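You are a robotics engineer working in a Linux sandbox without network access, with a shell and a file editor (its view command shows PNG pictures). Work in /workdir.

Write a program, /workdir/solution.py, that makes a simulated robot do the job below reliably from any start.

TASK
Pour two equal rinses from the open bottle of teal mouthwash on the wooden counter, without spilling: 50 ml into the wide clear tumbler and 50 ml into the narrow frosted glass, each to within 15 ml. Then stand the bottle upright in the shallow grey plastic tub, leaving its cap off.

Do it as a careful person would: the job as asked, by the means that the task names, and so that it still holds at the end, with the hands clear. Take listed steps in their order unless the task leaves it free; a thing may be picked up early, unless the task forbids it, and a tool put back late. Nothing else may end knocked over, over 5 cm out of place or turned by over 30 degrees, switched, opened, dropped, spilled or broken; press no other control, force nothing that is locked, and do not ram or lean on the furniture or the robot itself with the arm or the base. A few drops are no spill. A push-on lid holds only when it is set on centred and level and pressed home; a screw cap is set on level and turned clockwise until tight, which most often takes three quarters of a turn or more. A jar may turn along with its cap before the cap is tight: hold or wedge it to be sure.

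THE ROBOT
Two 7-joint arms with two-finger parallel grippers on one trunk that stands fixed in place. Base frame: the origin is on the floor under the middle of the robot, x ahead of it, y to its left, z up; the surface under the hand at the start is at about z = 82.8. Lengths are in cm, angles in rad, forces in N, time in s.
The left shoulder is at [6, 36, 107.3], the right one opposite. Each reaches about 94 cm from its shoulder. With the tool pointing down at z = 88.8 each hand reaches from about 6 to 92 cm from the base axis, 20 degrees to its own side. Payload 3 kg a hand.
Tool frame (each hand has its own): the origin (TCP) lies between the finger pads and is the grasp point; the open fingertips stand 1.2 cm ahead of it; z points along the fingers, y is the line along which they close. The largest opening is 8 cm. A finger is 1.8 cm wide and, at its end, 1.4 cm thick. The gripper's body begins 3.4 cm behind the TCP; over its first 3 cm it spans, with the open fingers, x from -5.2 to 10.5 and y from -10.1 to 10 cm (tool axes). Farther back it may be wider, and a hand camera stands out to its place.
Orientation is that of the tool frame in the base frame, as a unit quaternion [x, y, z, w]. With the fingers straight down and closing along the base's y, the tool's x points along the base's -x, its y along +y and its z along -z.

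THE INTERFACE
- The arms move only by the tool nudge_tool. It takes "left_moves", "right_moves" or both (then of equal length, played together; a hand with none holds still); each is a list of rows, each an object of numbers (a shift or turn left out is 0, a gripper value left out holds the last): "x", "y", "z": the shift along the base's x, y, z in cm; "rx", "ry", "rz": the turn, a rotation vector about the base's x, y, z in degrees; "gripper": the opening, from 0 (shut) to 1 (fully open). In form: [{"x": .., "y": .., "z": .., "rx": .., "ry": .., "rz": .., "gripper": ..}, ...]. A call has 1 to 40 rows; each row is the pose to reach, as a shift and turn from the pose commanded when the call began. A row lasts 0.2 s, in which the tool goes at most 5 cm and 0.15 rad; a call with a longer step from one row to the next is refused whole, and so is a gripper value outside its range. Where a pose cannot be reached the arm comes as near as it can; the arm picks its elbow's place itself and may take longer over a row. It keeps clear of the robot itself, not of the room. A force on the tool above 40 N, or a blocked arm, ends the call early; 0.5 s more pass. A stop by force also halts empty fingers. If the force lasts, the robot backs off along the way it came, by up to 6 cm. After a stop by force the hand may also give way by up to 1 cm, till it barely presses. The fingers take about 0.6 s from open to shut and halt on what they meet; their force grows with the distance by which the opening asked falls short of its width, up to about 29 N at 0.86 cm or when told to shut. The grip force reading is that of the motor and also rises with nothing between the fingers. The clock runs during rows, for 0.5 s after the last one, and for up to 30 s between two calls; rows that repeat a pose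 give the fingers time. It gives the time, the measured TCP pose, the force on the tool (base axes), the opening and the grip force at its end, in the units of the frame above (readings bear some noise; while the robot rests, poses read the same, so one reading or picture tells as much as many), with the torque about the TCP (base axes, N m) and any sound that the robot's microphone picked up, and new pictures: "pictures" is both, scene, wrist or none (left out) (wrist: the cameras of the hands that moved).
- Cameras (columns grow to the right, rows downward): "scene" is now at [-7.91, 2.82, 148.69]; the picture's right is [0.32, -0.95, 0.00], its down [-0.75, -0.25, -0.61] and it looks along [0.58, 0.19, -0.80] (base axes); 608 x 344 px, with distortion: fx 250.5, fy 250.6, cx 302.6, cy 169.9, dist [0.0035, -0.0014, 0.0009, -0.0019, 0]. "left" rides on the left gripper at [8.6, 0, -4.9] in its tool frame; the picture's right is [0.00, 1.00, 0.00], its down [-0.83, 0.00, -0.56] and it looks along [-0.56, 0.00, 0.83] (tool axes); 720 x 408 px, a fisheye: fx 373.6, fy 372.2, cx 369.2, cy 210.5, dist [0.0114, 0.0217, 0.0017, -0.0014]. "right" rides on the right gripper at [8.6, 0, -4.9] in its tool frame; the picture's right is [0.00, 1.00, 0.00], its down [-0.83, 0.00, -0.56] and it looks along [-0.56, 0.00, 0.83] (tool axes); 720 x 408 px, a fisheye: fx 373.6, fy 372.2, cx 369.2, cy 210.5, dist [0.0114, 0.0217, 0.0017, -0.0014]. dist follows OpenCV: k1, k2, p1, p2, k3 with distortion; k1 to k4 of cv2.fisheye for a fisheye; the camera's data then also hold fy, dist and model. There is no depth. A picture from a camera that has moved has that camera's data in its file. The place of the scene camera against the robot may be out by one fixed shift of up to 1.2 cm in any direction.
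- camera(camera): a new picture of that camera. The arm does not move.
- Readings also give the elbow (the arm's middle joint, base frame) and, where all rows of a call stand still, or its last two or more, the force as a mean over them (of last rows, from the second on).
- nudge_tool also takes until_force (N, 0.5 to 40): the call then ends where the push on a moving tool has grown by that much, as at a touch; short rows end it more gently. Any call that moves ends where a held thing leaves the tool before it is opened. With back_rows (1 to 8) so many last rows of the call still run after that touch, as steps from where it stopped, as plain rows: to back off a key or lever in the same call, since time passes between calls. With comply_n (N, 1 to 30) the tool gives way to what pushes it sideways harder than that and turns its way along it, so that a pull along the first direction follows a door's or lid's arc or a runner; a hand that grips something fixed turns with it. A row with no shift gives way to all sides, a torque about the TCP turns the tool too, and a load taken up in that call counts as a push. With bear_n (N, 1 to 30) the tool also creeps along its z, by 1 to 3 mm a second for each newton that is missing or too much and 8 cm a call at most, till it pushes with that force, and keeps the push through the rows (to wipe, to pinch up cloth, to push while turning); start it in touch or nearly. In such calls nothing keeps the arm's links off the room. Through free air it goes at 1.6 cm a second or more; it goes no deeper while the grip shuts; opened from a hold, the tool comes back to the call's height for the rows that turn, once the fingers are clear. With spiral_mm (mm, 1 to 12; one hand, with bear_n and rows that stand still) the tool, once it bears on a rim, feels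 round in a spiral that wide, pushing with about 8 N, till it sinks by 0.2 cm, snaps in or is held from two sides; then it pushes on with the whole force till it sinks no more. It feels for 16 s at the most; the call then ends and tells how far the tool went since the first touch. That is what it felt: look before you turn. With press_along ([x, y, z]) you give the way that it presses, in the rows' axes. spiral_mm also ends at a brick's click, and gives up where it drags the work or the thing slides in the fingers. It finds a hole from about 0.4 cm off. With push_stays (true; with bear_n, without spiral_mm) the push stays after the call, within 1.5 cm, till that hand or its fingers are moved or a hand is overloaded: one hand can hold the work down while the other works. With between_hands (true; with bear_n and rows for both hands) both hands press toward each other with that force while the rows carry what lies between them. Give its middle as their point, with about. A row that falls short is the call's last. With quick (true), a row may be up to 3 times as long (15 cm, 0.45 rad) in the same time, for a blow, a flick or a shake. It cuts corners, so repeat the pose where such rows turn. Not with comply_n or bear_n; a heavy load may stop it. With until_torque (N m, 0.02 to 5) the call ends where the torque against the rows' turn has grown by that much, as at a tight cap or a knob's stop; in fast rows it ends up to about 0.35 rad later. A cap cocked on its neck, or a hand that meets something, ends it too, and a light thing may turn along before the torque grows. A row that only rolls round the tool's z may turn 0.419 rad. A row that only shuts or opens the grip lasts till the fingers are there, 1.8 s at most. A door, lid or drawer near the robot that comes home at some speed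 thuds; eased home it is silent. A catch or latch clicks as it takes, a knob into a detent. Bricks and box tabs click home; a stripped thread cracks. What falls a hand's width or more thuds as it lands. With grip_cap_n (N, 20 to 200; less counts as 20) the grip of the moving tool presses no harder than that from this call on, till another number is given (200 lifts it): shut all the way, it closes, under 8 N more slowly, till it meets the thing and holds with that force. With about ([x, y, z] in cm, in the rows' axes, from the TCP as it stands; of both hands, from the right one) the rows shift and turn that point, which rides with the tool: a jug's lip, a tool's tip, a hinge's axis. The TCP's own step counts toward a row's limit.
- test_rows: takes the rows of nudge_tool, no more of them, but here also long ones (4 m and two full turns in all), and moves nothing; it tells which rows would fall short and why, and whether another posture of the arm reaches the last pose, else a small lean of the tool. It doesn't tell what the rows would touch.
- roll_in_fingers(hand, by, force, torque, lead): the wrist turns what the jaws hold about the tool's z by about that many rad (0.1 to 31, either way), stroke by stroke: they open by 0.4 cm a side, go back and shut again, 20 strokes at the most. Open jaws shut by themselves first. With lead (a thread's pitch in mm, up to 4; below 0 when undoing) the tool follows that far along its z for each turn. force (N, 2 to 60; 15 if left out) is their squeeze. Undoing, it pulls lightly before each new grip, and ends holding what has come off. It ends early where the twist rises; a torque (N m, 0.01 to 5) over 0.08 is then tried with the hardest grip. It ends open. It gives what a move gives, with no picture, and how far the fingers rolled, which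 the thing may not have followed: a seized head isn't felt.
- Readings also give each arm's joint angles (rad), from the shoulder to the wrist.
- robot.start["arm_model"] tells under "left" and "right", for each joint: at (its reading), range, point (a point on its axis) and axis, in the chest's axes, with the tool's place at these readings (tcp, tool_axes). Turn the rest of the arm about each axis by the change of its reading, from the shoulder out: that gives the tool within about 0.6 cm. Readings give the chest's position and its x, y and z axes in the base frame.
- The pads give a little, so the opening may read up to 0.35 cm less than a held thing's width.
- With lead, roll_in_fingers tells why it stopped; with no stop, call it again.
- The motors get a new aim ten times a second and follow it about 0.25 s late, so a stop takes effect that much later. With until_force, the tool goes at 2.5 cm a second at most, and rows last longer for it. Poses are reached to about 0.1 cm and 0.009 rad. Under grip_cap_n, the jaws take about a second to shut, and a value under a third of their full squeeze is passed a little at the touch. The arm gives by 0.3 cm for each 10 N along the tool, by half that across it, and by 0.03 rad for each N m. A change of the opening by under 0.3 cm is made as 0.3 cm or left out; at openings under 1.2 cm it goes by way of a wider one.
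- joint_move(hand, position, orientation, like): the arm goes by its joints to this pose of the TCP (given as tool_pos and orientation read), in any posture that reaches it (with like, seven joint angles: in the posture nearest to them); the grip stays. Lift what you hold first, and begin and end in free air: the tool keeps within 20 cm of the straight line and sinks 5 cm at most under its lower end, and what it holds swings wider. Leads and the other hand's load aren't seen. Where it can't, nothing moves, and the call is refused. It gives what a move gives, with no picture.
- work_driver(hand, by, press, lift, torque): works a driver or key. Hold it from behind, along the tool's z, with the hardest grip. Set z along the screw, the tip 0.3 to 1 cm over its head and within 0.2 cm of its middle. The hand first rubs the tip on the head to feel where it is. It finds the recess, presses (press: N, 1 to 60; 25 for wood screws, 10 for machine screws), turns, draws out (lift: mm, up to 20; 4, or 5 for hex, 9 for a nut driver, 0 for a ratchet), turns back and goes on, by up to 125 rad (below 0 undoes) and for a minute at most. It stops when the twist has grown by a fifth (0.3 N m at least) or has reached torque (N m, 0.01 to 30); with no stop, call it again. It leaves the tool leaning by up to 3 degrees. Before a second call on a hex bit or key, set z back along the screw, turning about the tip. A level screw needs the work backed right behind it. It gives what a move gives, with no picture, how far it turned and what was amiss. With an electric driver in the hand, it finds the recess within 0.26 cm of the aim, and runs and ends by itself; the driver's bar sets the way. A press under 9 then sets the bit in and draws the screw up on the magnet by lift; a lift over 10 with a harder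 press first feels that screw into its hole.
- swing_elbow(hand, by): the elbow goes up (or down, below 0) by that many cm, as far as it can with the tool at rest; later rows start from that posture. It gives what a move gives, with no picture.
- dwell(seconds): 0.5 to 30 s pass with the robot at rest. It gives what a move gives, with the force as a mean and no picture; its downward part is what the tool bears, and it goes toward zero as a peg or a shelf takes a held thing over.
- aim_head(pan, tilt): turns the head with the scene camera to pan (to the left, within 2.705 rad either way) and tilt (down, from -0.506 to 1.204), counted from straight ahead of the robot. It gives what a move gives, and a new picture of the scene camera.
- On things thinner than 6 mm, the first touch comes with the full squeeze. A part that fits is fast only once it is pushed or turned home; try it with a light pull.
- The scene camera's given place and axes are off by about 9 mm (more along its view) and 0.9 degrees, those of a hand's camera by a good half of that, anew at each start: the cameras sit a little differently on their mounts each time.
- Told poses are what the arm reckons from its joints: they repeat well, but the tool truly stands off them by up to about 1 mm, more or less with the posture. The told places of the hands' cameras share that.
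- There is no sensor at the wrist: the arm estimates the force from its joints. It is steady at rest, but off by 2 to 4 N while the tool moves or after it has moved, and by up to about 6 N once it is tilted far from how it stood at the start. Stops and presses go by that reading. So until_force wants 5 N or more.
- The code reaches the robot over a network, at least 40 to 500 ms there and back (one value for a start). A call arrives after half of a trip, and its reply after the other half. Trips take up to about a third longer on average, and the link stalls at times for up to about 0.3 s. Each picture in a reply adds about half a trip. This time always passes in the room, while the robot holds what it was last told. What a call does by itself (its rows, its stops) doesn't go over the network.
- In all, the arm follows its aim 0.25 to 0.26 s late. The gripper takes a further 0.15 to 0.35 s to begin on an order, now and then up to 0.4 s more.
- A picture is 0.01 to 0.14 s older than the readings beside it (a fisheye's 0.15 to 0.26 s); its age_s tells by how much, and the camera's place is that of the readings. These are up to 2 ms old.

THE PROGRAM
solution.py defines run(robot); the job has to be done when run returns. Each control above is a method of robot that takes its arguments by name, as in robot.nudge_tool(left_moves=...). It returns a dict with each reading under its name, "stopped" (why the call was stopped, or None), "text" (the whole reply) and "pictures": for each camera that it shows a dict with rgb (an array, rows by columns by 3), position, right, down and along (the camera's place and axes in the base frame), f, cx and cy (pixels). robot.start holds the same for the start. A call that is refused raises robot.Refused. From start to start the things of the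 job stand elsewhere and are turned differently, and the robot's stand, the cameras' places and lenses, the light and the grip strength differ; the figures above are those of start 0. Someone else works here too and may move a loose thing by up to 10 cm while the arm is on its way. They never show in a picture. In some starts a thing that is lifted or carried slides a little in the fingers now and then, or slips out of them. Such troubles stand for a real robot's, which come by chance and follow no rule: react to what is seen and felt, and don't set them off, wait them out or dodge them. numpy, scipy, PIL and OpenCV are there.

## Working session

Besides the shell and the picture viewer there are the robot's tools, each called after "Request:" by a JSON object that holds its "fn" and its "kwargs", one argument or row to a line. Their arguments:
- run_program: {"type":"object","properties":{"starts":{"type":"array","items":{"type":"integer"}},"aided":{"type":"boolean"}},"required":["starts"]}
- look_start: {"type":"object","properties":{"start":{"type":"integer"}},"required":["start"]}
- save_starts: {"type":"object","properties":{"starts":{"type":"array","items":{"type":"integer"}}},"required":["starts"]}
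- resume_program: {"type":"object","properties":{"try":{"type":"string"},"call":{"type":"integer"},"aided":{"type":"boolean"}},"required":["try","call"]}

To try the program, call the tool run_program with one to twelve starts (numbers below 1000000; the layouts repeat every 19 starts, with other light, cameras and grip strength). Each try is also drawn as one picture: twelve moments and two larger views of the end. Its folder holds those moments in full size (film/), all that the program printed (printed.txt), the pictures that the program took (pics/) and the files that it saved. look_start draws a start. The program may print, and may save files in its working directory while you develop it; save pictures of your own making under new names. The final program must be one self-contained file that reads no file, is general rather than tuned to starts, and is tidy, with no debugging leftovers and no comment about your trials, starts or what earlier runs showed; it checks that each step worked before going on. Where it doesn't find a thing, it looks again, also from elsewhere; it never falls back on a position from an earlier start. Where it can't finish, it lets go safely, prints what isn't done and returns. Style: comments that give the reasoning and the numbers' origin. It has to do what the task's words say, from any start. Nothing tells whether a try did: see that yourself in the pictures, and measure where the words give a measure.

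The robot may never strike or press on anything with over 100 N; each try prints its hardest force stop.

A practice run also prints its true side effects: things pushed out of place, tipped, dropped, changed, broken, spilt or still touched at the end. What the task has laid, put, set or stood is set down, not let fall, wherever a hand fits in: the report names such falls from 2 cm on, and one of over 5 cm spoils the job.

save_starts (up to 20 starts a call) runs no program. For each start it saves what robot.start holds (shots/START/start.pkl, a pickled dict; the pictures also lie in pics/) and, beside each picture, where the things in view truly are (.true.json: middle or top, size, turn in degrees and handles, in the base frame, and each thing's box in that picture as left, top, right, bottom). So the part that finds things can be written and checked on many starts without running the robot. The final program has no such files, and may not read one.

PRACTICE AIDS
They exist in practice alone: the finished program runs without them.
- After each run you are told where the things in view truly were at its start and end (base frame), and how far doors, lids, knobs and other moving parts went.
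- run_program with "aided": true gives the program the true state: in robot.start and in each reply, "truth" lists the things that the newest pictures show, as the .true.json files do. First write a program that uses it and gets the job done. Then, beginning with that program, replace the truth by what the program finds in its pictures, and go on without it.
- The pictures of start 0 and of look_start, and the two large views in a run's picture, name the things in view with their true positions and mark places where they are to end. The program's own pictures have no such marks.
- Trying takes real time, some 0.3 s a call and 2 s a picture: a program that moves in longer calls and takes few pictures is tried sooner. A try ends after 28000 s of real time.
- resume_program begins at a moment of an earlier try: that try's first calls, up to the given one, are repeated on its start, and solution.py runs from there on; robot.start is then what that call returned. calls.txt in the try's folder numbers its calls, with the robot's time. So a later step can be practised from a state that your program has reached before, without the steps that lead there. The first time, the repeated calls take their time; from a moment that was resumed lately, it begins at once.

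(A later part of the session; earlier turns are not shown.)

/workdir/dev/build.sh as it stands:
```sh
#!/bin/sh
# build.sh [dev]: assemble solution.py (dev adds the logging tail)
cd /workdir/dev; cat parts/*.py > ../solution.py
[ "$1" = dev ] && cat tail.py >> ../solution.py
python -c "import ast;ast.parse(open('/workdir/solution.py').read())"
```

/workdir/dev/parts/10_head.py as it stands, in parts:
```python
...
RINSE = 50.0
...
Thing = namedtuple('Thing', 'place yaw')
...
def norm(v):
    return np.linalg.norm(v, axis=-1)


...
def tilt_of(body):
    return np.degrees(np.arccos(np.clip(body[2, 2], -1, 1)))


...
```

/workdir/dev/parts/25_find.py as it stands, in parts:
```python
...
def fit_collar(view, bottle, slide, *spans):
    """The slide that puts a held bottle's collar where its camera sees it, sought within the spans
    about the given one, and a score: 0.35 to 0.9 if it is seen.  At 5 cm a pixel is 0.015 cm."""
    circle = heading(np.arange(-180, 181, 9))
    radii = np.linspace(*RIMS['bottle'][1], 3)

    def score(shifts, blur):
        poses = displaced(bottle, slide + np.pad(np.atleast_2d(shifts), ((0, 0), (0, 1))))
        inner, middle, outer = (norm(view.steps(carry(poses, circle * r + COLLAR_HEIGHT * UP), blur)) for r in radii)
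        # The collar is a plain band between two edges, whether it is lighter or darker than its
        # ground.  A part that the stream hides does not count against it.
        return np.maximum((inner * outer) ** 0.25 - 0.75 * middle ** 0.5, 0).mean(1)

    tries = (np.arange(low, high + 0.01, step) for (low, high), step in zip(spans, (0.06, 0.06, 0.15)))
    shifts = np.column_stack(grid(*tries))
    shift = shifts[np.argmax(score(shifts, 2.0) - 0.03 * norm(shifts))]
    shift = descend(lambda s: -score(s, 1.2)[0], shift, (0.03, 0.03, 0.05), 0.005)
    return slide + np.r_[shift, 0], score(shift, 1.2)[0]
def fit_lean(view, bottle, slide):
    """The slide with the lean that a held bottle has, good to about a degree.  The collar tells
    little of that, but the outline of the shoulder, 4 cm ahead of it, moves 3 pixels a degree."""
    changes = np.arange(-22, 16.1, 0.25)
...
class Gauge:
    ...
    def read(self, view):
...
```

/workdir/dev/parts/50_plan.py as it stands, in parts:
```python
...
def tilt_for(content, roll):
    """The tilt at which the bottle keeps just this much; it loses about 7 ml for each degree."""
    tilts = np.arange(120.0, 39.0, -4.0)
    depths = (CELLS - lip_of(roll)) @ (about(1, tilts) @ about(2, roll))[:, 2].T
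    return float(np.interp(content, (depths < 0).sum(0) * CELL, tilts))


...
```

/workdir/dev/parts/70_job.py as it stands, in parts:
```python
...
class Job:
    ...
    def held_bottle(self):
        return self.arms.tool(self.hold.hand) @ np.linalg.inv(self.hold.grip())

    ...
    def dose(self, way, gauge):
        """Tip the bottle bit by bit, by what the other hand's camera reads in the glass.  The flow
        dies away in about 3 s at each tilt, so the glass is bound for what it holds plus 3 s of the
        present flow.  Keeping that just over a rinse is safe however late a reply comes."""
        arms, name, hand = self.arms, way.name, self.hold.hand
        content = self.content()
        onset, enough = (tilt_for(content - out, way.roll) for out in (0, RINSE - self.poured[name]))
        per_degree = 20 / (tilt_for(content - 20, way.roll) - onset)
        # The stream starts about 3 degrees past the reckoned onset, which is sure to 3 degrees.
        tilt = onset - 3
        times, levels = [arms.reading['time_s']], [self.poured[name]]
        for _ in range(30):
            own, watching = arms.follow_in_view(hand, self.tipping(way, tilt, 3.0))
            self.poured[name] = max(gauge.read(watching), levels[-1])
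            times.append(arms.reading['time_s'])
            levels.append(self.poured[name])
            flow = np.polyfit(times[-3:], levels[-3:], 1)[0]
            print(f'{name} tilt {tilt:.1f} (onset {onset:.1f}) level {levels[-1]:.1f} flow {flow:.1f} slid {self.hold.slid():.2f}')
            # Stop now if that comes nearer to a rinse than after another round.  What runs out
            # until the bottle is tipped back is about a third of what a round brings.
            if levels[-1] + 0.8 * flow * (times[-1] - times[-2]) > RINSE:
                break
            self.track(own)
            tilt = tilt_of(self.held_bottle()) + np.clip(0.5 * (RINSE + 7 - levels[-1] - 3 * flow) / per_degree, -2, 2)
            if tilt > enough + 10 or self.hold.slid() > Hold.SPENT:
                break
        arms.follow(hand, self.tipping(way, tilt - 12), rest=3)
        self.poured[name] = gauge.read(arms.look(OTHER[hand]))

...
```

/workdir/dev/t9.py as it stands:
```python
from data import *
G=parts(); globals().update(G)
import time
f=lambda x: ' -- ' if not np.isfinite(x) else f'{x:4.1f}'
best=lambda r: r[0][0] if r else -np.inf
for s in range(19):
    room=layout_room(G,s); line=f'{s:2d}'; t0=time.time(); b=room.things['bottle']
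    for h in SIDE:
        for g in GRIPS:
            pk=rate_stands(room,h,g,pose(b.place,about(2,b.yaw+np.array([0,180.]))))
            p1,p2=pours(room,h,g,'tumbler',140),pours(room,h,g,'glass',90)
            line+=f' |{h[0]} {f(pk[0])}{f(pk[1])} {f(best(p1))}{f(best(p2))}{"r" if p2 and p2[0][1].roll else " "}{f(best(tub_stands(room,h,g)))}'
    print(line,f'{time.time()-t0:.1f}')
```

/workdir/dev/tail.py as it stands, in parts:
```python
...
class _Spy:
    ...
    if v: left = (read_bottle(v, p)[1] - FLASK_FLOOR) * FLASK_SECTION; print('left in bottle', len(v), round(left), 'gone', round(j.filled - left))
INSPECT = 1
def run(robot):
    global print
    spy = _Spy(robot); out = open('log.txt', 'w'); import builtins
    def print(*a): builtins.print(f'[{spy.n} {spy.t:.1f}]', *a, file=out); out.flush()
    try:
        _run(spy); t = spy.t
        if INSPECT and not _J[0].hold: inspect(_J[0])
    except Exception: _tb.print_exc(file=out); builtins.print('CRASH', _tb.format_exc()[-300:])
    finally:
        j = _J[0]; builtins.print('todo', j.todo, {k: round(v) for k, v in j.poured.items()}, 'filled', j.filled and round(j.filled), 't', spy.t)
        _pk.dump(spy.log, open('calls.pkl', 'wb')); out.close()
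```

```bash
cd /workdir/dev; python - <<'EOF'
p='parts/70_job.py'; s=open(p).read()
old=s[s.index('        """Tip the bottle bit by bit'):s.index('        # The stream starts about 3')]
new='''        """Tip the bottle bit by bit, by what the other hand's camera reads in the glass.  The flow
        dies away in about 2 s at each tilt, so the glass is bound for what it holds plus 2 s of the
        present flow.  That is kept a fifth over what was missing: safe however late a reply comes,
        and brisk to the end, for a trickle may drip beside the glass."""
        arms, name, hand = self.arms, way.name, self.hold.hand
        content, missing = self.content(), RINSE - self.poured[name]
        onset, enough = (tilt_for(content - out, way.roll) for out in (0, missing))
        per_degree = 20 / (tilt_for(content - 20, way.roll) - onset)
'''
s=s.replace(old,new)
s=s.replace('''            # Stop now if that comes nearer to a rinse than after another round.  What runs out
            # until the bottle is tipped back is about a third of what a round brings.
            if levels[-1] + 0.8 * flow * (times[-1] - times[-2]) > RINSE:
''','''            # Stop now if that comes nearer to a rinse than after another round.  What runs out
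            # until the bottle is tipped back is about half of what a round brings.
            if levels[-1] + flow * (times[-1] - times[-2]) > RINSE:
''')
s=s.replace('''            tilt = tilt_of(self.held_bottle()) + np.clip(0.5 * (RINSE + 7 - levels[-1] - 3 * flow) / per_degree, -2, 2)
''','''            short = RINSE + missing / 5 - levels[-1] - 2 * flow
            tilt = tilt_of(self.held_bottle()) + np.clip(0.5 * short / per_degree, -2, 2)
''')
open(p,'w').write(s)
p='parts/25_find.py'; s=open(p).read()
s=s.replace("    return slide + np.r_[shift, 0], score(shift, 1.2)[0]\ndef fit_lean","    return slide + np.r_[shift, 0], score(shift, 1.2)[0]\n\n\ndef fit_lean")
open(p,'w').write(s)
EOF
python - <<'EOF'
import pickle,numpy as np
base,L=pickle.load(open('/workdir/dev/layouts.pkl','rb'))
print(base['front'],base['wall'],base['basin'])
for s in range(19):
    o,T=L[s]; print(s,o,{k:(np.round(v[0][:2]).astype(int).tolist(),round(v[1])) for k,v in T.items()})
EOF
python t9.py 2>&1 | tail -25
```

```text
42.5 94.0 -27.7
0 [-0. -0.] {'bottle': ([62, -21], -1), 'tumbler': ([50, 22], -93), 'glass': ([62, 20], 162), 'tub': ([55, -8], 19)}
1 [ 5. -5.] {'bottle': ([77, -27], -7), 'tumbler': ([61, 7], -55), 'glass': ([53, -7], 147), 'tub': ([63, -23], -32)}
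2 [10.  0.] {'bottle': ([80, -17], 21), 'tumbler': ([55, 26], 172), 'glass': ([76, 22], -135), 'tub': ([71, 12], 13)}
3 [ 5. -5.] {'bottle': ([68, -15], -110), 'tumbler': ([62, 0], 103), 'glass': ([50, -8], -30), 'tub': ([90, -13], 179)}
4 [ -0. -10.] {'bottle': ([59, -1], -110), 'tumbler': ([76, 1], -21), 'glass': ([44, 3], -83), 'tub': ([69, -19], -82)}
5 [  5. -10.] {'bottle': ([65, -33], 13), 'tumbler': ([57, 1], 118), 'glass': ([55, -9], 25), 'tub': ([59, -18], 179)}
6 [ 10. -10.] {'bottle': ([58, -19], -65), 'tumbler': ([71, 8], 84), 'glass': ([76, -8], 98), 'tub': ([76, -23], 119)}
7 [5. 0.] {'bottle': ([52, 7], -173), 'tumbler': ([51, 20], -90), 'glass': ([65, 11], 163), 'tub': ([64, -18], 111)}
8 [  5. -10.] {'bottle': ([77, -32], -66), 'tumbler': ([57, -9], 145), 'glass': ([53, 18], 179), 'tub': ([61, -27], -8)}
9 [ 5. -5.] {'bottle': ([77, -25], -99), 'tumbler': ([71, 3], 65), 'glass': ([71, 23], -108), 'tub': ([62, -21], 8)}
10 [10. -0.] {'bottle': ([58, -6], 153), 'tumbler': ([64, 14], 128), 'glass': ([76, 12], 115), 'tub': ([76, -16], 250)}
11 [ -0. -10.] {'bottle': ([51, 3], 153), 'tumbler': ([64, 18], 64), 'glass': ([46, 13], -58), 'tub': ([68, -3], -75)}
12 [10. -5.] {'bottle': ([56, -9], 79), 'tumbler': ([58, 6], -75), 'glass': ([63, 17], -100), 'tub': ([78, -11], 43)}
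13 [-0. -0.] {'bottle': ([51, -17], -1), 'tumbler': ([59, 12], 89), 'glass': ([60, 3], 5), 'tub': ([73, -15], -43)}
14 [ 5. -5.] {'bottle': ([53, -19], 98), 'tumbler': ([53, 16], -122), 'glass': ([79, -2], 139), 'tub': ([80, -25], -22)}
15 [  5. -10.] {'bottle': ([54, -29], -179), 'tumbler': ([51, 4], -50), 'glass': ([61, 18], -129), 'tub': ([75, 0], 161)}
16 [-0.  0.] {'bottle': ([59, -23], -125), 'tumbler': ([52, 17], 83), 'glass': ([63, 8], 157), 'tub': ([75, 0], 102)}
17 [ 10. -10.] {'bottle': ([68, -3], -119), 'tumbler': ([57, 0], 54), 'glass': ([58, -13], 57), 'tub': ([83, 3], 184)}
18 [  5. -10.] {'bottle': ([49, -35], 83), 'tumbler': ([66, -5], 5), 'glass': ([53, -7], -52), 'tub': ([80, -20], 103)}
 0 |l  1.6 --   2.0 2.0  2.0 |l  1.7 --   2.0 2.0  2.0 |r -0.2 --   1.9 0.4r 1.5 |r -0.2 1.5  1.9 0.4r 1.9 0.4
 1 |l  --  --   2.0 2.0  1.4 |l  --  --   2.0 2.0  1.6 |r -0.4 --   2.0 2.0  1.9 |r -0.4 --   2.0 2.0  2.0 0.2
 2 |l  --  --   2.0 1.9  1.8 |l  --  --   2.0 1.9  1.7 |r -0.0 --   1.0 --   1.6 |r  0.1 --   0.8 --   1.7 0.5
 3 |l  1.5 --   2.0 2.0  --  |l  1.4 --   2.0 2.0  --  |r  --  2.0  2.0 2.0  1.5 |r  1.4 1.9  2.0 2.0  1.8 0.2
 4 |l  1.9 2.0  1.0 2.0  1.7 |l  2.0 2.0  0.9 2.0  1.2 |r  --  1.8  0.7 2.0  2.0 |r  --  1.5  0.5 2.0  2.0 0.5
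 5 |l  --  --   2.0 2.0  1.2 |l  --  --   2.0 1.9  1.3 |r -0.8 --   2.0 2.0  1.6 |r  --  1.1  2.0 2.0  2.0 0.2
 6 |l  0.1 --   2.0 0.5r 0.6 |l  --  --   2.0 0.4r 0.4 |r  2.0 2.0  1.1 1.2  1.9 |r  2.0 2.0  0.9 0.6  2.0 0.7
 7 |l  1.5 1.7  2.0 2.0  1.5 |l  1.7 1.6  2.0 2.0  0.6 |r  --  1.7  2.0 1.3  2.0 |r  1.1 1.6  2.0 1.0r 2.0 0.4
 8 |l  --  --   2.0 2.0  2.0 |l  --  --   2.0 2.0  1.9 |r  2.0 --   2.0 2.0  1.7 |r  2.0 --   2.0 2.0  2.0 0.2
 9 |l  --  --   1.8 2.0  2.0 |l  --  --   1.9 2.0  2.0 |r  --  --   1.6 --   1.2 |r  1.1 1.5  1.4 --   1.7 0.5
10 |l  --  0.1  2.0 1.8  --  |l  --  0.1  2.0 1.8  --  |r  2.0 2.0  1.5 0.1r 1.9 |r  2.0 2.0  1.3-0.2r 1.9 0.5
11 |l  1.5-0.6  2.0 2.0  1.9 |l  2.0-0.4  2.0 2.0  1.6 |r  2.0 1.3  1.0 2.0  2.0 |r  2.0 1.5  0.8 2.0  2.0 0.4
12 |l  --  1.5  2.0 2.0  0.3 |l  1.5 1.7  2.0 1.9  --  |r  2.0 1.5  2.0 1.1r 1.5 |r  1.9 1.7  2.0 1.0r 0.6 0.4
13 |l  2.0 --   2.0 2.0  0.3 |l  1.9 --   2.0 2.0  1.5 |r  1.5 1.9  1.8 1.8  2.0 |r  1.2 2.0  1.6 1.6  2.0 0.2
14 |l  --  1.7  2.0 0.7r --  |l  --  --   2.0 0.5r --  |r  2.0 2.0  2.0 0.8r 1.7 |r  2.0 2.0  2.0 0.7r 1.7 0.5
15 |l  --  2.0  2.0 2.0  1.1 |l  --  1.9  2.0 2.0  1.4 |r  1.8 0.1  2.0 1.3  2.0 |r  1.9 0.1  2.0 1.2  2.0 0.4
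16 |l  1.3 --   2.0 2.0  1.7 |l  1.3 --   2.0 2.0  1.6 |r  1.8 --   2.0 1.2  1.9 |r  1.9 --   2.0 1.4  1.8 0.4
17 |l  1.9 1.2  2.0 2.0  1.7 |l  1.9 1.4  2.0 2.0  1.8 |r  --  1.3  2.0 2.0  1.5 |r  --  --   2.0 2.0  1.8 0.2
18 |l  --  1.4  1.9 2.0  --  |l  --  --   1.9 2.0  --  |r  --  1.8  2.0 2.0  1.7 |r  --  1.9  2.0 2.0  1.7 0.2
```

```bash
cd /workdir/dev; python - <<'EOF'
s=open('tail.py').read()
s=s.replace("INSPECT = 1\n",'''INSPECT = 1
INJECT = [((68, -15), (50, -8), 'bottle', (6, 6)), ((59, -1), (44, 3), 'tumbler', (-2, 8)), ((52, 7), (65, 11), 'glass', (7, -6)), ((51, 3), (46, 13), 'tub', (-3, -9)),
          ((51, -17), (60, 3), 'bottle', (3.5, 2)), ((59, -23), (63, 8), 'glass', (-2.5, -1.5)), ((56, -9), (63, 17), 'tub', (2, 3))]
_survey = Job.survey
def _s(j):
    _survey(j); T = j.room.things
    for b, g, name, d in INJECT:
        if norm(T['bottle'].place[:2] - b) < 2 and norm(T['glass'].place[:2] - g) < 2:
            T[name] = Thing(T[name].place + (*d, 0), T[name].yaw + 25); print('INJECT', name, d); break
Job.survey = _s
''')
open('tail.py','w').write(s)
EOF
./build.sh dev; python lint.py | head
```

```text
unused local xy in misfit
unused local wood_behind in __init__
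unused local z in hand_balls
unused local s in survey_poses
unused local ends in stand_aside
attribute? lift
attribute? azimuth
attribute? roll
long 1339 131
1452 lines
```

Request:
{"fn": "run_program", "kwargs": {
  "starts": [36,0,2,10,8,60,61,64,68,70,73,69],
  "aided": true
}}

```text
start 36: the program ran to its end; ended at 251 s after 129 calls; force stops 0; side effects: none; picture: runs/013_start36/film.png
truly, at the start (base frame, cm): mouthwash bottle middle [67.9, -3.4, 90.1], turned -120.0 degrees; rinsing cup middle [56.8, -0.3, 87.4], turned 54.0 degrees; toothbrush glass middle [58.0, -13.0, 88.1], turned 57.0 degrees; drip tub middle [82.7, 3.0, 84.2], turned 94.0 degrees
truly, at the end (base frame, cm): mouthwash bottle middle [82.5, 2.9, 90.5], turned 10.0 degrees; rinsing cup middle [56.8, -0.3, 87.4], turned 54.0 degrees; toothbrush glass middle [58.0, -13.0, 88.1], turned 57.0 degrees; drip tub middle [82.7, 3.0, 84.2], turned 94.0 degrees
truly, parts that move: soap dispenser pump slides from 0 (shut) to 14 (open) mm: -0 at the start, -0 to -0 on the way, -0 at the end; ultraviolet box start button slides from 0 (shut) to 3 (open) mm: -0 at the start, -0 to -0 on the way, -0 at the end; ultraviolet box lid turns from 0 (shut) to 100 (open) degrees: -0 at the start, -0 to -0 on the way, -0 at the end; top vanity drawer slides from 0 (shut) to 350 (open) mm: 0 at the start, 0 to 0 on the way, 0 at the end; middle vanity drawer slides from 0 (shut) to 350 (open) mm: 0 at the start, 0 to 0 on the way, 0 at the end; battery charger power switch turns from 0 (shut) to 12 (open) degrees: -0 at the start, -0 to -0 on the way, -0 at the end
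todo [] {'tumbler': 53, 'glass': 48} filled 192 t 251.1

start 0: the program ran to its end; ended at 219 s after 132 calls; force stops 0; side effects: none; picture: runs/013_start0/film.png
truly, at the start (base frame, cm): mouthwash bottle middle [62.1, -20.9, 90.1], turned -1.0 degrees; rinsing cup middle [50.2, 22.3, 87.4], turned -93.0 degrees; toothbrush glass middle [61.7, 20.3, 88.1], turned 162.0 degrees; drip tub middle [55.3, -8.0, 84.2], turned -71.0 degrees; cotton ball middle [97.2, -33.3, 121.6], turned -109.0 degrees; roll-on deodorant middle [98.0, -25.9, 125.5], turned -98.0 degrees; cotton bud pot middle [100.0, -20.5, 124.9], turned -85.0 degrees; hair wax jar middle [100.0, -12.1, 124.4], turned -98.0 degrees; deodorant stick middle [103.5, -29.3, 126.3], turned -88.0 degrees; hair clay jar middle [100.2, -5.2, 124.5], turned -98.0 degrees
truly, at the end (base frame, cm): mouthwash bottle middle [55.1, -8.0, 90.5], turned 19.0 degrees; rinsing cup middle [50.2, 22.3, 87.4], turned -93.0 degrees; toothbrush glass middle [61.7, 20.3, 88.1], turned 163.0 degrees; drip tub middle [55.3, -8.0, 84.2], turned -71.0 degrees
truly, parts that move: basin tap lever turns from 0 (shut) to 26 (open) degrees: -0 at the start, -0 to -0 on the way, -0 at the end; soap dispenser pump slides from 0 (shut) to 14 (open) mm: -0 at the start, -0 to -0 on the way, -0 at the end; ultraviolet box start button slides from 0 (shut) to 3 (open) mm: -0 at the start, -0 to -0 on the way, -0 at the end; top vanity drawer slides from 0 (shut) to 350 (open) mm: 0 at the start, 0 to 0 on the way, 0 at the end; ultraviolet box lid turns from 0 (shut) to 100 (open) degrees: -0 at the start, -0 to -0 on the way, -0 at the end; top right bench drawer slides from 0 (shut) to 380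 (open) mm: 0 at the start, 0 to 0 on the way, 0 at the end; battery tester test button slides from 0 (shut) to 3 (open) mm: -0 at the start, -0 to -0 on the way, -0 at the end; battery charger power switch turns from 0 (shut) to 12 (open) degrees: -0 at the start, -0 to -0 on the way, -0 at the end
todo [] {'tumbler': 49, 'glass': 51} filled 196 t 219.1

start 2: the program ran to its end; ended at 261 s after 181 calls; force stops 0; side effects: none; picture: runs/013_start2/film.png
truly, at the start (base frame, cm): mouthwash bottle middle [79.9, -16.7, 90.1], turned 21.0 degrees; rinsing cup middle [55.3, 25.6, 87.4], turned 172.0 degrees; toothbrush glass middle [76.4, 22.5, 88.1], turned -135.0 degrees; drip tub middle [71.0, 11.9, 84.2], turned -77.0 degrees; ultraviolet box start button middle [81.3, 39.0, 86.1], slid to -0.0 (shut 0.0, open 0.3)
truly, at the end (base frame, cm): mouthwash bottle middle [71.1, 12.0, 90.5], turned -162.0 degrees; rinsing cup middle [55.3, 25.6, 87.4], turned 172.0 degrees; toothbrush glass middle [76.4, 22.5, 88.1], turned -135.0 degrees; drip tub middle [71.0, 11.9, 84.2], turned -77.0 degrees
truly, parts that move: ultraviolet box start button slides from 0 (shut) to 3 (open) mm: -0 at the start, -0 to -0 on the way, -0 at the end; soap dispenser pump slides from 0 (shut) to 14 (open) mm: -0 at the start, -0 to -0 on the way, -0 at the end; top vanity drawer slides from 0 (shut) to 350 (open) mm: 0 at the start, 0 to 0 on the way, 0 at the end; basin tap lever turns from 0 (shut) to 26 (open) degrees: -0 at the start, -0 to -0 on the way, -0 at the end; ultraviolet box lid turns from 0 (shut) to 100 (open) degrees: -0 at the start, -0 to -0 on the way, -0 at the end; middle vanity drawer slides from 0 (shut) to 350 (open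) mm: 0 at the start, 0 to 0 on the way, 0 at the end; top right bench drawer slides from 0 (shut) to 380 (open) mm: 0 at the start, 0 to 0 on the way, 0 at the end; battery tester test button slides from 0 (shut) to 3 (open) mm: -0 at the start, -0 to -0 on the way, -0 at the end
todo [] {'tumbler': 54, 'glass': 44} filled 192 t 260.9

start 10: the program ran to its end; ended at 307 s after 199 calls; force stops 0; side effects: none; picture: runs/013_start10/film.png
truly, at the start (base frame, cm): mouthwash bottle middle [57.7, -6.4, 90.1], turned 153.0 degrees; rinsing cup middle [63.9, 14.0, 87.4], turned 128.0 degrees; toothbrush glass middle [75.5, 12.0, 88.1], turned 115.0 degrees; drip tub middle [76.3, -16.0, 84.2], turned 160.0 degrees
truly, at the end (base frame, cm): mouthwash bottle middle [76.2, -15.9, 90.5], turned -110.0 degrees; rinsing cup middle [63.9, 14.0, 87.4], turned 128.0 degrees; toothbrush glass middle [75.5, 12.0, 88.1], turned 115.0 degrees; drip tub middle [76.3, -16.0, 84.2], turned 160.0 degrees
truly, parts that move: soap dispenser pump slides from 0 (shut) to 14 (open) mm: -0 at the start, -0 to -0 on the way, -0 at the end; ultraviolet box start button slides from 0 (shut) to 3 (open) mm: -0 at the start, -0 to -0 on the way, -0 at the end; top vanity drawer slides from 0 (shut) to 350 (open) mm: 0 at the start, 0 to 0 on the way, 0 at the end; ultraviolet box lid turns from 0 (shut) to 100 (open) degrees: -0 at the start, -0 to -0 on the way, -0 at the end; battery tester test button slides from 0 (shut) to 3 (open) mm: -0 at the start, -0 to -0 on the way, -0 at the end; top right bench drawer slides from 0 (shut) to 380 (open) mm: 0 at the start, 0 to 0 on the way, 0 at the end; middle vanity drawer slides from 0 (shut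) to 350 (open) mm: 0 at the start, 0 to 0 on the way, 0 at the end; basin tap lever turns from 0 (shut) to 26 (open) degrees: -0 at the start, -0 to -0 on the way, -0 at the end
todo [] {'tumbler': 49, 'glass': 48} filled 203 t 306.8

start 8: the program ran to its end; ended at 242 s after 147 calls; force stops 0; side effects: none; picture: runs/013_start8/film.png
truly, at the start (base frame, cm): mouthwash bottle middle [77.3, -32.3, 90.1], turned -66.0 degrees; rinsing cup middle [57.0, -9.0, 87.4], turned 145.0 degrees; toothbrush glass middle [53.3, 17.6, 88.1], turned 179.0 degrees; drip tub middle [60.6, -27.1, 84.2], turned -98.0 degrees; soap dispenser pump middle [88.8, 17.0, 98.8], slid to -0.0 (shut 0.0, open 1.4); ultraviolet box start button middle [76.3, 29.0, 86.1], slid to -0.0 (shut 0.0, open 0.3); cleaning sponge middle [80.0, 14.0, 84.3]; soap dispenser middle [90.0, 17.0, 89.5], turned -90.0 degrees
truly, at the end (base frame, cm): mouthwash bottle middle [60.6, -27.2, 90.5], turned 167.0 degrees; rinsing cup middle [57.0, -9.0, 87.4], turned 145.0 degrees; toothbrush glass middle [53.3, 17.6, 88.1], turned 179.0 degrees; drip tub middle [60.6, -27.1, 84.2], turned -98.0 degrees
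truly, parts that move: soap dispenser pump slides from 0 (shut) to 14 (open) mm: -0 at the start, -0 to -0 on the way, -0 at the end; ultraviolet box start button slides from 0 (shut) to 3 (open) mm: -0 at the start, -0 to -0 on the way, -0 at the end; ultraviolet box lid turns from 0 (shut) to 100 (open) degrees: -0 at the start, -0 to -0 on the way, -0 at the end; top vanity drawer slides from 0 (shut) to 350 (open) mm: 0 at the start, 0 to 0 on the way, 0 at the end; basin tap lever turns from 0 (shut) to 26 (open) degrees: -0 at the start, -0 to -0 on the way, -0 at the end; battery tester test button slides from 0 (shut) to 3 (open) mm: -0 at the start, -0 to -0 on the way, -0 at the end; top right bench drawer slides from 0 (shut) to 380 (open) mm: 0 at the start, 0 to 0 on the way, 0 at the end; middle vanity drawer slides from 0 (shut) to 350 (open) mm: 0 at the start, 0 to 0 on the way, 0 at the end
todo [] {'tumbler': 50, 'glass': 49} filled 192 t 241.5

start 60: the program ran to its end; ended at 336 s after 207 calls; force stops 0; side effects: none; picture: runs/013_start60/film.png
truly, at the start (base frame, cm): mouthwash bottle middle [68.5, -15.1, 90.1], turned -110.0 degrees; rinsing cup middle [62.3, 0.2, 87.4], turned 103.0 degrees; toothbrush glass middle [49.8, -8.0, 88.1], turned -30.0 degrees; drip tub middle [90.1, -13.3, 84.2], turned 89.0 degrees; soap dispenser pump middle [88.8, 22.0, 98.8], slid to -0.0 (shut 0.0, open 1.4); cleaning sponge middle [80.0, 19.0, 84.3]; ultraviolet box start button middle [76.3, 34.0, 86.1], slid to -0.0 (shut 0.0, open 0.3); soap dispenser middle [90.0, 22.0, 89.5], turned -90.0 degrees
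truly, at the end (base frame, cm): mouthwash bottle middle [90.4, -13.2, 90.5], turned 174.0 degrees; rinsing cup middle [62.3, 0.2, 87.4], turned 103.0 degrees; toothbrush glass middle [49.8, -8.0, 88.1], turned -30.0 degrees; drip tub middle [90.1, -13.3, 84.2], turned 89.0 degrees
truly, parts that move: soap dispenser pump slides from 0 (shut) to 14 (open) mm: -0 at the start, -0 to -0 on the way, -0 at the end; ultraviolet box start button slides from 0 (shut) to 3 (open) mm: -0 at the start, -0 to -0 on the way, -0 at the end; ultraviolet box lid turns from 0 (shut) to 100 (open) degrees: -0 at the start, -0 to -0 on the way, -0 at the end; top vanity drawer slides from 0 (shut) to 350 (open) mm: 0 at the start, 0 to 0 on the way, 0 at the end; battery charger power switch turns from 0 (shut) to 12 (open) degrees: -0 at the start, -0 to -0 on the way, -0 at the end
todo [] {'tumbler': 50, 'glass': 51} filled 192 t 335.6

start 61: the program ran to its end; ended at 241 s after 138 calls; force stops 0; side effects: none; picture: runs/013_start61/film.png
truly, at the start (base frame, cm): mouthwash bottle middle [59.2, -0.6, 90.1], turned -110.0 degrees; rinsing cup middle [75.9, 0.6, 87.4], turned -21.0 degrees; toothbrush glass middle [44.5, 2.9, 88.1], turned -83.0 degrees; drip tub middle [69.1, -18.7, 84.2], turned -172.0 degrees; soap dispenser pump middle [83.8, 17.0, 98.8], slid to -0.0 (shut 0.0, open 1.4); ultraviolet box start button middle [71.3, 29.0, 86.1], slid to -0.0 (shut 0.0, open 0.3)
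truly, at the end (base frame, cm): mouthwash bottle middle [69.3, -18.6, 90.5], turned -87.0 degrees; rinsing cup middle [75.9, 0.6, 87.4], turned -21.0 degrees; toothbrush glass middle [44.5, 2.9, 88.1], turned -83.0 degrees; drip tub middle [69.1, -18.7, 84.2], turned -172.0 degrees
truly, parts that move: soap dispenser pump slides from 0 (shut) to 14 (open) mm: -0 at the start, -0 to -0 on the way, -0 at the end; ultraviolet box start button slides from 0 (shut) to 3 (open) mm: -0 at the start, -0 to -0 on the way, -0 at the end; ultraviolet box lid turns from 0 (shut) to 100 (open) degrees: -0 at the start, -0 to -0 on the way, -0 at the end; top vanity drawer slides from 0 (shut) to 350 (open) mm: 0 at the start, 0 to 0 on the way, 0 at the end; middle vanity drawer slides from 0 (shut) to 350 (open) mm: 0 at the start, 0 to 0 on the way, 0 at the end; battery charger power switch turns from 0 (shut) to 12 (open) degrees: -0 at the start, -0 to -0 on the way, -0 at the end
todo [] {'tumbler': 51, 'glass': 53} filled 191 t 241.4

start 64: the program ran to its end; ended at 241 s after 158 calls; force stops 0; side effects: none; picture: runs/013_start64/film.png
truly, at the start (base frame, cm): mouthwash bottle middle [51.6, 7.2, 90.1], turned -173.0 degrees; rinsing cup middle [50.6, 20.2, 87.4], turned -90.0 degrees; toothbrush glass middle [65.3, 10.6, 88.1], turned 163.0 degrees; drip tub middle [63.7, -18.4, 84.2], turned 21.0 degrees; soap dispenser pump middle [88.8, 27.0, 98.8], slid to -0.0 (shut 0.0, open 1.4); ultraviolet box start button middle [76.3, 39.0, 86.1], slid to -0.0 (shut 0.0, open 0.3); cleaning sponge middle [80.0, 24.0, 84.3]; ultraviolet box lid middle [83.4, 47.0, 88.5], turned to -0.0 degrees (shut 0.0, open 100.0)
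truly, at the end (base frame, cm): mouthwash bottle middle [63.7, -17.6, 90.5], turned 101.0 degrees; rinsing cup middle [50.6, 20.2, 87.4], turned -90.0 degrees; toothbrush glass middle [65.3, 10.6, 88.1], turned 163.0 degrees; drip tub middle [63.7, -18.4, 84.2], turned 21.0 degrees
truly, parts that move: soap dispenser pump slides from 0 (shut) to 14 (open) mm: -0 at the start, -0 to -0 on the way, -0 at the end; ultraviolet box start button slides from 0 (shut) to 3 (open) mm: -0 at the start, -0 to -0 on the way, -0 at the end; ultraviolet box lid turns from 0 (shut) to 100 (open) degrees: -0 at the start, -0 to -0 on the way, -0 at the end; top vanity drawer slides from 0 (shut) to 350 (open) mm: 0 at the start, 0 to 0 on the way, 0 at the end; top right bench drawer slides from 0 (shut) to 380 (open) mm: 0 at the start, 0 to 0 on the way, 0 at the end
todo [] {'tumbler': 50, 'glass': 51} filled 193 t 240.9

start 68: the program ran to its end; ended at 276 s after 150 calls; force stops 0; side effects: none; picture: runs/013_start68/film.png
truly, at the start (base frame, cm): mouthwash bottle middle [51.3, 3.4, 90.1], turned 153.0 degrees; rinsing cup middle [64.1, 18.2, 87.4], turned 64.0 degrees; toothbrush glass middle [46.5, 13.0, 88.1], turned -58.0 degrees; drip tub middle [67.9, -3.0, 84.2], turned -165.0 degrees; soap dispenser pump middle [83.8, 17.0, 98.8], slid to -0.0 (shut 0.0, open 1.4); ultraviolet box start button middle [71.3, 29.0, 86.1], slid to -0.0 (shut 0.0, open 0.3); ultraviolet box lid middle [78.4, 37.0, 88.5], turned to -0.0 degrees (shut 0.0, open 100.0)
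truly, at the end (base frame, cm): mouthwash bottle middle [67.9, -3.1, 90.5], turned -75.0 degrees; rinsing cup middle [64.1, 18.2, 87.4], turned 64.0 degrees; toothbrush glass middle [46.5, 13.0, 88.1], turned -58.0 degrees; drip tub middle [67.9, -3.0, 84.2], turned -165.0 degrees
truly, parts that move: soap dispenser pump slides from 0 (shut) to 14 (open) mm: -0 at the start, -0 to -0 on the way, -0 at the end; ultraviolet box start button slides from 0 (shut) to 3 (open) mm: -0 at the start, -0 to -0 on the way, -0 at the end; ultraviolet box lid turns from 0 (shut) to 100 (open) degrees: -0 at the start, -0 to -0 on the way, -0 at the end; top vanity drawer slides from 0 (shut) to 350 (open) mm: 0 at the start, 0 to 0 on the way, 0 at the end; middle vanity drawer slides from 0 (shut) to 350 (open) mm: 0 at the start, 0 to 0 on the way, 0 at the end; battery tester test button slides from 0 (shut) to 3 (open) mm: -0 at the start, -0 to -0 on the way, -0 at the end; top right bench drawer slides from 0 (shut) to 380 (open) mm: 0 at the start, 0 to 0 on the way, 0 at the end; battery charger power switch turns from 0 (shut) to 12 (open) degrees: -0 at the start, -0 to -0 on the way, -0 at the end
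todo [] {'tumbler': 50, 'glass': 47} filled 194 t 276.3

start 70: the program ran to its end; ended at 274 s after 135 calls; force stops 0; side effects: none; picture: runs/013_start70/film.png
truly, at the start (base frame, cm): mouthwash bottle middle [51.2, -16.7, 90.1], turned -1.0 degrees; rinsing cup middle [59.0, 12.2, 87.4], turned 89.0 degrees; toothbrush glass middle [59.8, 3.2, 88.1], turned 5.0 degrees; drip tub middle [72.6, -14.9, 84.2], turned -133.0 degrees; soap dispenser pump middle [83.8, 27.0, 98.8], slid to -0.0 (shut 0.0, open 1.4); cleaning sponge middle [75.0, 24.0, 84.3]; ultraviolet box start button middle [71.3, 39.0, 86.1], slid to -0.0 (shut 0.0, open 0.3); soap dispenser middle [85.0, 27.0, 89.5], turned -90.0 degrees
truly, at the end (base frame, cm): mouthwash bottle middle [72.7, -14.7, 90.5], turned 139.0 degrees; rinsing cup middle [59.0, 12.2, 87.4], turned 89.0 degrees; toothbrush glass middle [59.8, 3.2, 88.1], turned 5.0 degrees; drip tub middle [72.6, -14.9, 84.2], turned -133.0 degrees
truly, parts that move: soap dispenser pump slides from 0 (shut) to 14 (open) mm: -0 at the start, -0 to -0 on the way, -0 at the end; ultraviolet box start button slides from 0 (shut) to 3 (open) mm: -0 at the start, -0 to -0 on the way, -0 at the end; basin tap lever turns from 0 (shut) to 26 (open) degrees: -0 at the start, -0 to -0 on the way, -0 at the end; top vanity drawer slides from 0 (shut) to 350 (open) mm: 0 at the start, 0 to 0 on the way, 0 at the end; ultraviolet box lid turns from 0 (shut) to 100 (open) degrees: -0 at the start, -0 to -0 on the way, -0 at the end; battery charger power switch turns from 0 (shut) to 12 (open) degrees: -0 at the start, -0 to -0 on the way, -0 at the end; battery tester test button slides from 0 (shut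) to 3 (open) mm: -0 at the start, -0 to -0 on the way, -0 at the end
todo [] {'tumbler': 60, 'glass': 45} filled 189 t 274.1

start 73: the program ran to its end; ended at 214 s after 134 calls; force stops 0; side effects: none; picture: runs/013_start73/film.png
truly, at the start (base frame, cm): mouthwash bottle middle [58.6, -23.3, 90.1], turned -125.0 degrees; rinsing cup middle [51.7, 16.6, 87.4], turned 83.0 degrees; toothbrush glass middle [62.9, 8.0, 88.1], turned 157.0 degrees; drip tub middle [75.3, -0.2, 84.2], turned 12.0 degrees; soap dispenser pump middle [83.8, 27.0, 98.8], slid to -0.0 (shut 0.0, open 1.4); cleaning sponge middle [75.0, 24.0, 84.3]; ultraviolet box start button middle [71.3, 39.0, 86.1], slid to -0.0 (shut 0.0, open 0.3); soap dispenser middle [85.0, 27.0, 89.5], turned -90.0 degrees; ultraviolet box lid middle [78.4, 47.0, 88.5], turned to -0.0 degrees (shut 0.0, open 100.0); basin plug middle [85.0, 17.0, 84.1], turned -90.0 degrees; roll-on deodorant middle [98.0, -25.9, 125.5], turned -98.0 degrees; roll-on deodorant cap middle [98.0, -25.9, 129.1], turned -98.0 degrees; ultraviolet box middle [76.6, 47.0, 85.3], turned -90.0 degrees; cotton bud pot middle [100.0, -20.5, 124.9], turned -85.0 degrees; cotton bud pot lid middle [100.0, -20.5, 128.4], turned -85.0 degrees; soap bar middle [87.0, 5.0, 84.1], turned -70.0 degrees
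truly, at the end (base frame, cm): mouthwash bottle middle [75.5, -0.1, 90.5], turned -77.0 degrees; rinsing cup middle [51.7, 16.6, 87.4], turned 83.0 degrees; toothbrush glass middle [62.9, 8.0, 88.1], turned 157.0 degrees; drip tub middle [75.3, -0.2, 84.2], turned 13.0 degrees
truly, parts that move: soap dispenser pump slides from 0 (shut) to 14 (open) mm: -0 at the start, -0 to -0 on the way, -0 at the end; ultraviolet box start button slides from 0 (shut) to 3 (open) mm: -0 at the start, -0 to -0 on the way, -0 at the end; ultraviolet box lid turns from 0 (shut) to 100 (open) degrees: -0 at the start, -0 to -0 on the way, -0 at the end; top vanity drawer slides from 0 (shut) to 350 (open) mm: 0 at the start, 0 to 0 on the way, 0 at the end; top right bench drawer slides from 0 (shut) to 380 (open) mm: 0 at the start, 0 to 0 on the way, 0 at the end; battery charger power switch turns from 0 (shut) to 12 (open) degrees: -0 at the start, -0 to -0 on the way, -0 at the end
todo [] {'tumbler': 46, 'glass': 46} filled 200 t 213.5

start 69: the program ran to its end; ended at 243 s after 164 calls; force stops 0; side effects: none; picture: runs/013_start69/film.png
truly, at the start (base frame, cm): mouthwash bottle middle [55.8, -8.9, 90.1], turned 79.0 degrees; rinsing cup middle [57.9, 5.9, 87.4], turned -75.0 degrees; toothbrush glass middle [63.0, 16.8, 88.1], turned -100.0 degrees; drip tub middle [78.5, -10.7, 84.2], turned -48.0 degrees; soap dispenser pump middle [93.8, 22.0, 98.8], slid to -0.0 (shut 0.0, open 1.4); ultraviolet box start button middle [81.3, 34.0, 86.1], slid to -0.0 (shut 0.0, open 0.3)
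truly, at the end (base frame, cm): mouthwash bottle middle [78.6, -10.7, 90.5], turned 48.0 degrees; rinsing cup middle [57.9, 5.9, 87.4], turned -75.0 degrees; toothbrush glass middle [63.0, 16.8, 88.1], turned -100.0 degrees; drip tub middle [78.5, -10.7, 84.2], turned -48.0 degrees
truly, parts that move: soap dispenser pump slides from 0 (shut) to 14 (open) mm: -0 at the start, -0 to -0 on the way, -0 at the end; ultraviolet box start button slides from 0 (shut) to 3 (open) mm: -0 at the start, -0 to -0 on the way, -0 at the end; top vanity drawer slides from 0 (shut) to 350 (open) mm: 0 at the start, 0 to 0 on the way, 0 at the end; ultraviolet box lid turns from 0 (shut) to 100 (open) degrees: -0 at the start, -0 to -0 on the way, -0 at the end; middle vanity drawer slides from 0 (shut) to 350 (open) mm: 0 at the start, 0 to 0 on the way, 0 at the end; top right bench drawer slides from 0 (shut) to 380 (open) mm: 0 at the start, 0 to 0 on the way, 0 at the end
todo [] {'tumbler': 47, 'glass': 47} filled 199 t 242.5
```

```bash
cd /workdir/dev; for s in 36 0 2 10 8 60 61 64 68 70 73 69; do echo "== $s"; grep -E "INJECT|Setback|Stopped|unseen|STOP|swing -?[0-9]{2}|holds|left in|locate.* 0\.[0-5][0-9]$" ../runs/013_start$s/log.txt | cut -c1-110; done; python t29.py 013 36 0 2 10 8 60 61 64 68 70 73 69; python t27.py 013 36 0 2 10 8 60 61 64 68 70 73 69
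```

```text
== 36
[47 109.2] The tumbler holds 39 ml.
[59 128.6] The tumbler holds 53 ml.
[81 166.3] The glass holds 48 ml.
[96 189.6]    STOP stopped in row 9 (left hand): the force on the tool changed by as much as was as
[129 251.1] left in bottle 4 102 gone 90
== 0
[47 92.7] The tumbler holds 42 ml.
[60 107.7] The tumbler holds 49 ml.
[84 143.0] The glass holds 51 ml.
[99 163.1]    STOP stopped in row 7 (left hand): the force on the tool changed by as much as was as
[132 219.1] left in bottle 4 112 gone 84
== 2
[38 79.2]    STOP stopped in row 6 (right hand): the force on the tool changed by as much as was a
[52 97.4]    STOP stopped in row 6 (left hand): the held thing left the tool; the commanded pose i
[52 97.4] Setback: the bottle is not in the fingers any more.
[86 139.1] The tumbler holds 54 ml.
[102 159.3]    STOP stopped in row 6 (left hand): the force on the tool changed by as much as was as
[133 192.9] The glass holds 44 ml.
[148 210.9]    STOP stopped in row 9 (left hand): the force on the tool changed by as much as was as
[181 260.9] left in bottle 4 104 gone 89
== 10
[49 97.3] The tumbler holds 49 ml.
[61 114.9]    STOP stopped in row 7 (right hand): the force on the tool changed by as much as was a
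[75 136.8]    STOP stopped in row 5 (left hand): the held thing left the tool; the commanded pose i
[75 136.8] Setback: the bottle is not in the fingers any more.
[96 160.5]    STOP stopped in row 7 (left hand): the force on the tool changed by as much as was as
[112 183.5] locate glass [ 0.03 -0.03  0.  ] 0.53
[115 187.5] locate glass [-0.06  0.06  0.  ] 0.52
[129 206.6] The glass holds 48 ml.
[141 223.5]    STOP stopped in row 6 (left hand): the force on the tool changed by as much as was as
[166 257.6]    STOP stopped in row 8 (right hand): the force on the tool changed by as much as was a
[199 306.8] left in bottle 4 85 gone 118
== 8
[36 72.8]    STOP stopped in row 7 (right hand): the force on the tool changed by as much as was a
[66 114.5] The tumbler holds 40 ml.
[78 129.6] The tumbler holds 50 ml.
[101 163.3] The glass holds 49 ml.
[116 189.4]    STOP stopped in row 7 (right hand): the force on the tool changed by as much as was a
[147 241.5] left in bottle 4 77 gone 115
== 60
[19 34.9] INJECT bottle (6, 6)
[23 57.9] locate bottle [1.45 1.95 0.  ] 0.27
[23 57.9] Setback: the bottle is not where it was.
[48 98.6]    STOP stopped in row 6 (right hand): the held thing left the tool; the commanded pose 
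[48 98.6] Setback: the bottle is not in the fingers any more.
[80 145.3] The tumbler holds 50 ml.
[98 174.4] The glass holds 0 ml.
[99 174.4] collar unseen 0.18
[113 196.4] collar unseen 0.20
[114 197.8] collar unseen 0.19
[120 206.1] The glass holds 26 ml.
[121 206.1] collar unseen 0.16
[133 224.8]    STOP stopped in row 7 (right hand): the force on the tool changed by as much as was a
[162 265.4] The glass holds 51 ml.
[177 285.1]    STOP stopped in row 8 (right hand): the force on the tool changed by as much as was a
[207 335.6] left in bottle 3 109 gone 83
== 61
[19 31.9] INJECT tumbler (-2, 8)
[32 71.8] locate tumbler [ 0.55 -0.49  0.  ] 0.24
[32 71.8] Setback: the tumbler is not where it was.
[65 122.5] The tumbler holds 51 ml.
[89 160.7] The glass holds 53 ml.
[105 186.5]    STOP stopped in row 8 (left hand): the force on the tool changed by as much as was as
[138 241.4] left in bottle 4 92 gone 99
== 64
[19 29.1] INJECT glass (7, -6)
[49 86.2] The tumbler holds 50 ml.
[56 96.7] locate glass [-0.44  0.71  0.  ] 0.17
[56 96.7] Setback: the glass is not where it was.
[85 139.0] The glass holds 33 ml.
[86 139.0] collar unseen 0.18
[105 165.5] collar unseen 0.19
[109 169.4] The glass holds 51 ml.
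[124 191.3]    STOP stopped in row 7 (left hand): the force on the tool changed by as much as was as
[158 240.9] left in bottle 4 110 gone 83
== 68
[19 34.8] INJECT tub (-3, -9)
[47 98.5] The tumbler holds 50 ml.
[70 138.0] The glass holds 47 ml.
[82 158.7]    STOP stopped in row 7 (left hand): the force on the tool changed by as much as was as
[100 188.6] locate tub [-2.05 -1.05  0.  ] 0.12
[100 188.6] Setback: the tub is not where it was.
[122 226.2]    STOP stopped in row 7 (right hand): the force on the tool changed by as much as was a
[150 276.3] left in bottle 3 94 gone 101
== 70
[19 37.2] INJECT bottle (3.5, 2)
[23 60.9] Setback: the bottle is not where it was.
[67 146.2] The tumbler holds 60 ml.
[89 191.0] The glass holds 45 ml.
[104 219.6]    STOP stopped in row 7 (right hand): the force on the tool changed by as much as was a
[135 274.1] left in bottle 4 96 gone 94
== 73
[19 30.2] INJECT glass (-2.5, -1.5)
[48 91.8] The tumbler holds 46 ml.
[55 102.8] locate glass [2.06 1.26 0.  ] 0.24
[55 102.8] Setback: the glass is not where it was.
[85 148.8] The glass holds 46 ml.
[103 172.3]    STOP stopped in row 7 (left hand): the force on the tool changed by as much as was as
[134 213.5] left in bottle 4 76 gone 124
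== 69
[19 29.2] INJECT tub (2, 3)
[48 89.4] The tumbler holds 47 ml.
[72 120.4] The glass holds 47 ml.
[85 143.9]    STOP stopped in row 8 (left hand): the force on the tool changed by as much as was as
[103 164.5] locate tub [ 0.25 -2.35  0.  ] 0.32
[103 164.5] Setback: the tub is not where it was.
[131 199.0]    STOP stopped in row 7 (right hand): the force on the tool changed by as much as was a
[164 242.5] left in bottle 4 116 gone 83
 36 tumbler 1.38-2.81 49 (gauge 53)  glass 1.01-4.93 49 (gauge 48)  
  0 tumbler 1.14-2.57 49 (gauge 49)  glass 0.67-4.95 54 (gauge 51)  
  2 tumbler 1.24-2.83 55 (gauge 54)  glass 0.74-5.14 55 (gauge 44)  
 10 tumbler 1.13-2.63 52 (gauge 49)  glass 0.90-4.99 51 (gauge 48)  
  8 tumbler 1.03-2.42 48 (gauge 50)  glass 0.63-4.84 53 (gauge 49)  
 60 tumbler 1.03-2.54 52 (gauge 50)  glass 0.86-5.18 54 (gauge 51)  
 61 tumbler 1.04-2.65 56 (gauge 51)  glass 0.84-5.68 62 (gauge 53)  
 64 tumbler 1.00-2.51 52 (gauge 50)  glass 0.58-4.53 49 (gauge 51)  
 68 tumbler 1.20-2.80 55 (gauge 50)  glass 0.84-5.26 56 (gauge 47)  
 70 tumbler 0.91-2.65 60 (gauge 60)  glass 0.62-5.63 64 (gauge 45)  
 73 tumbler 1.21-2.57 47 (gauge 46)  glass 0.84-5.28 56 (gauge 46)  
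 69 tumbler 1.00-2.45 50 (gauge 47)  glass 0.61-4.64 50 (gauge 47)  
```

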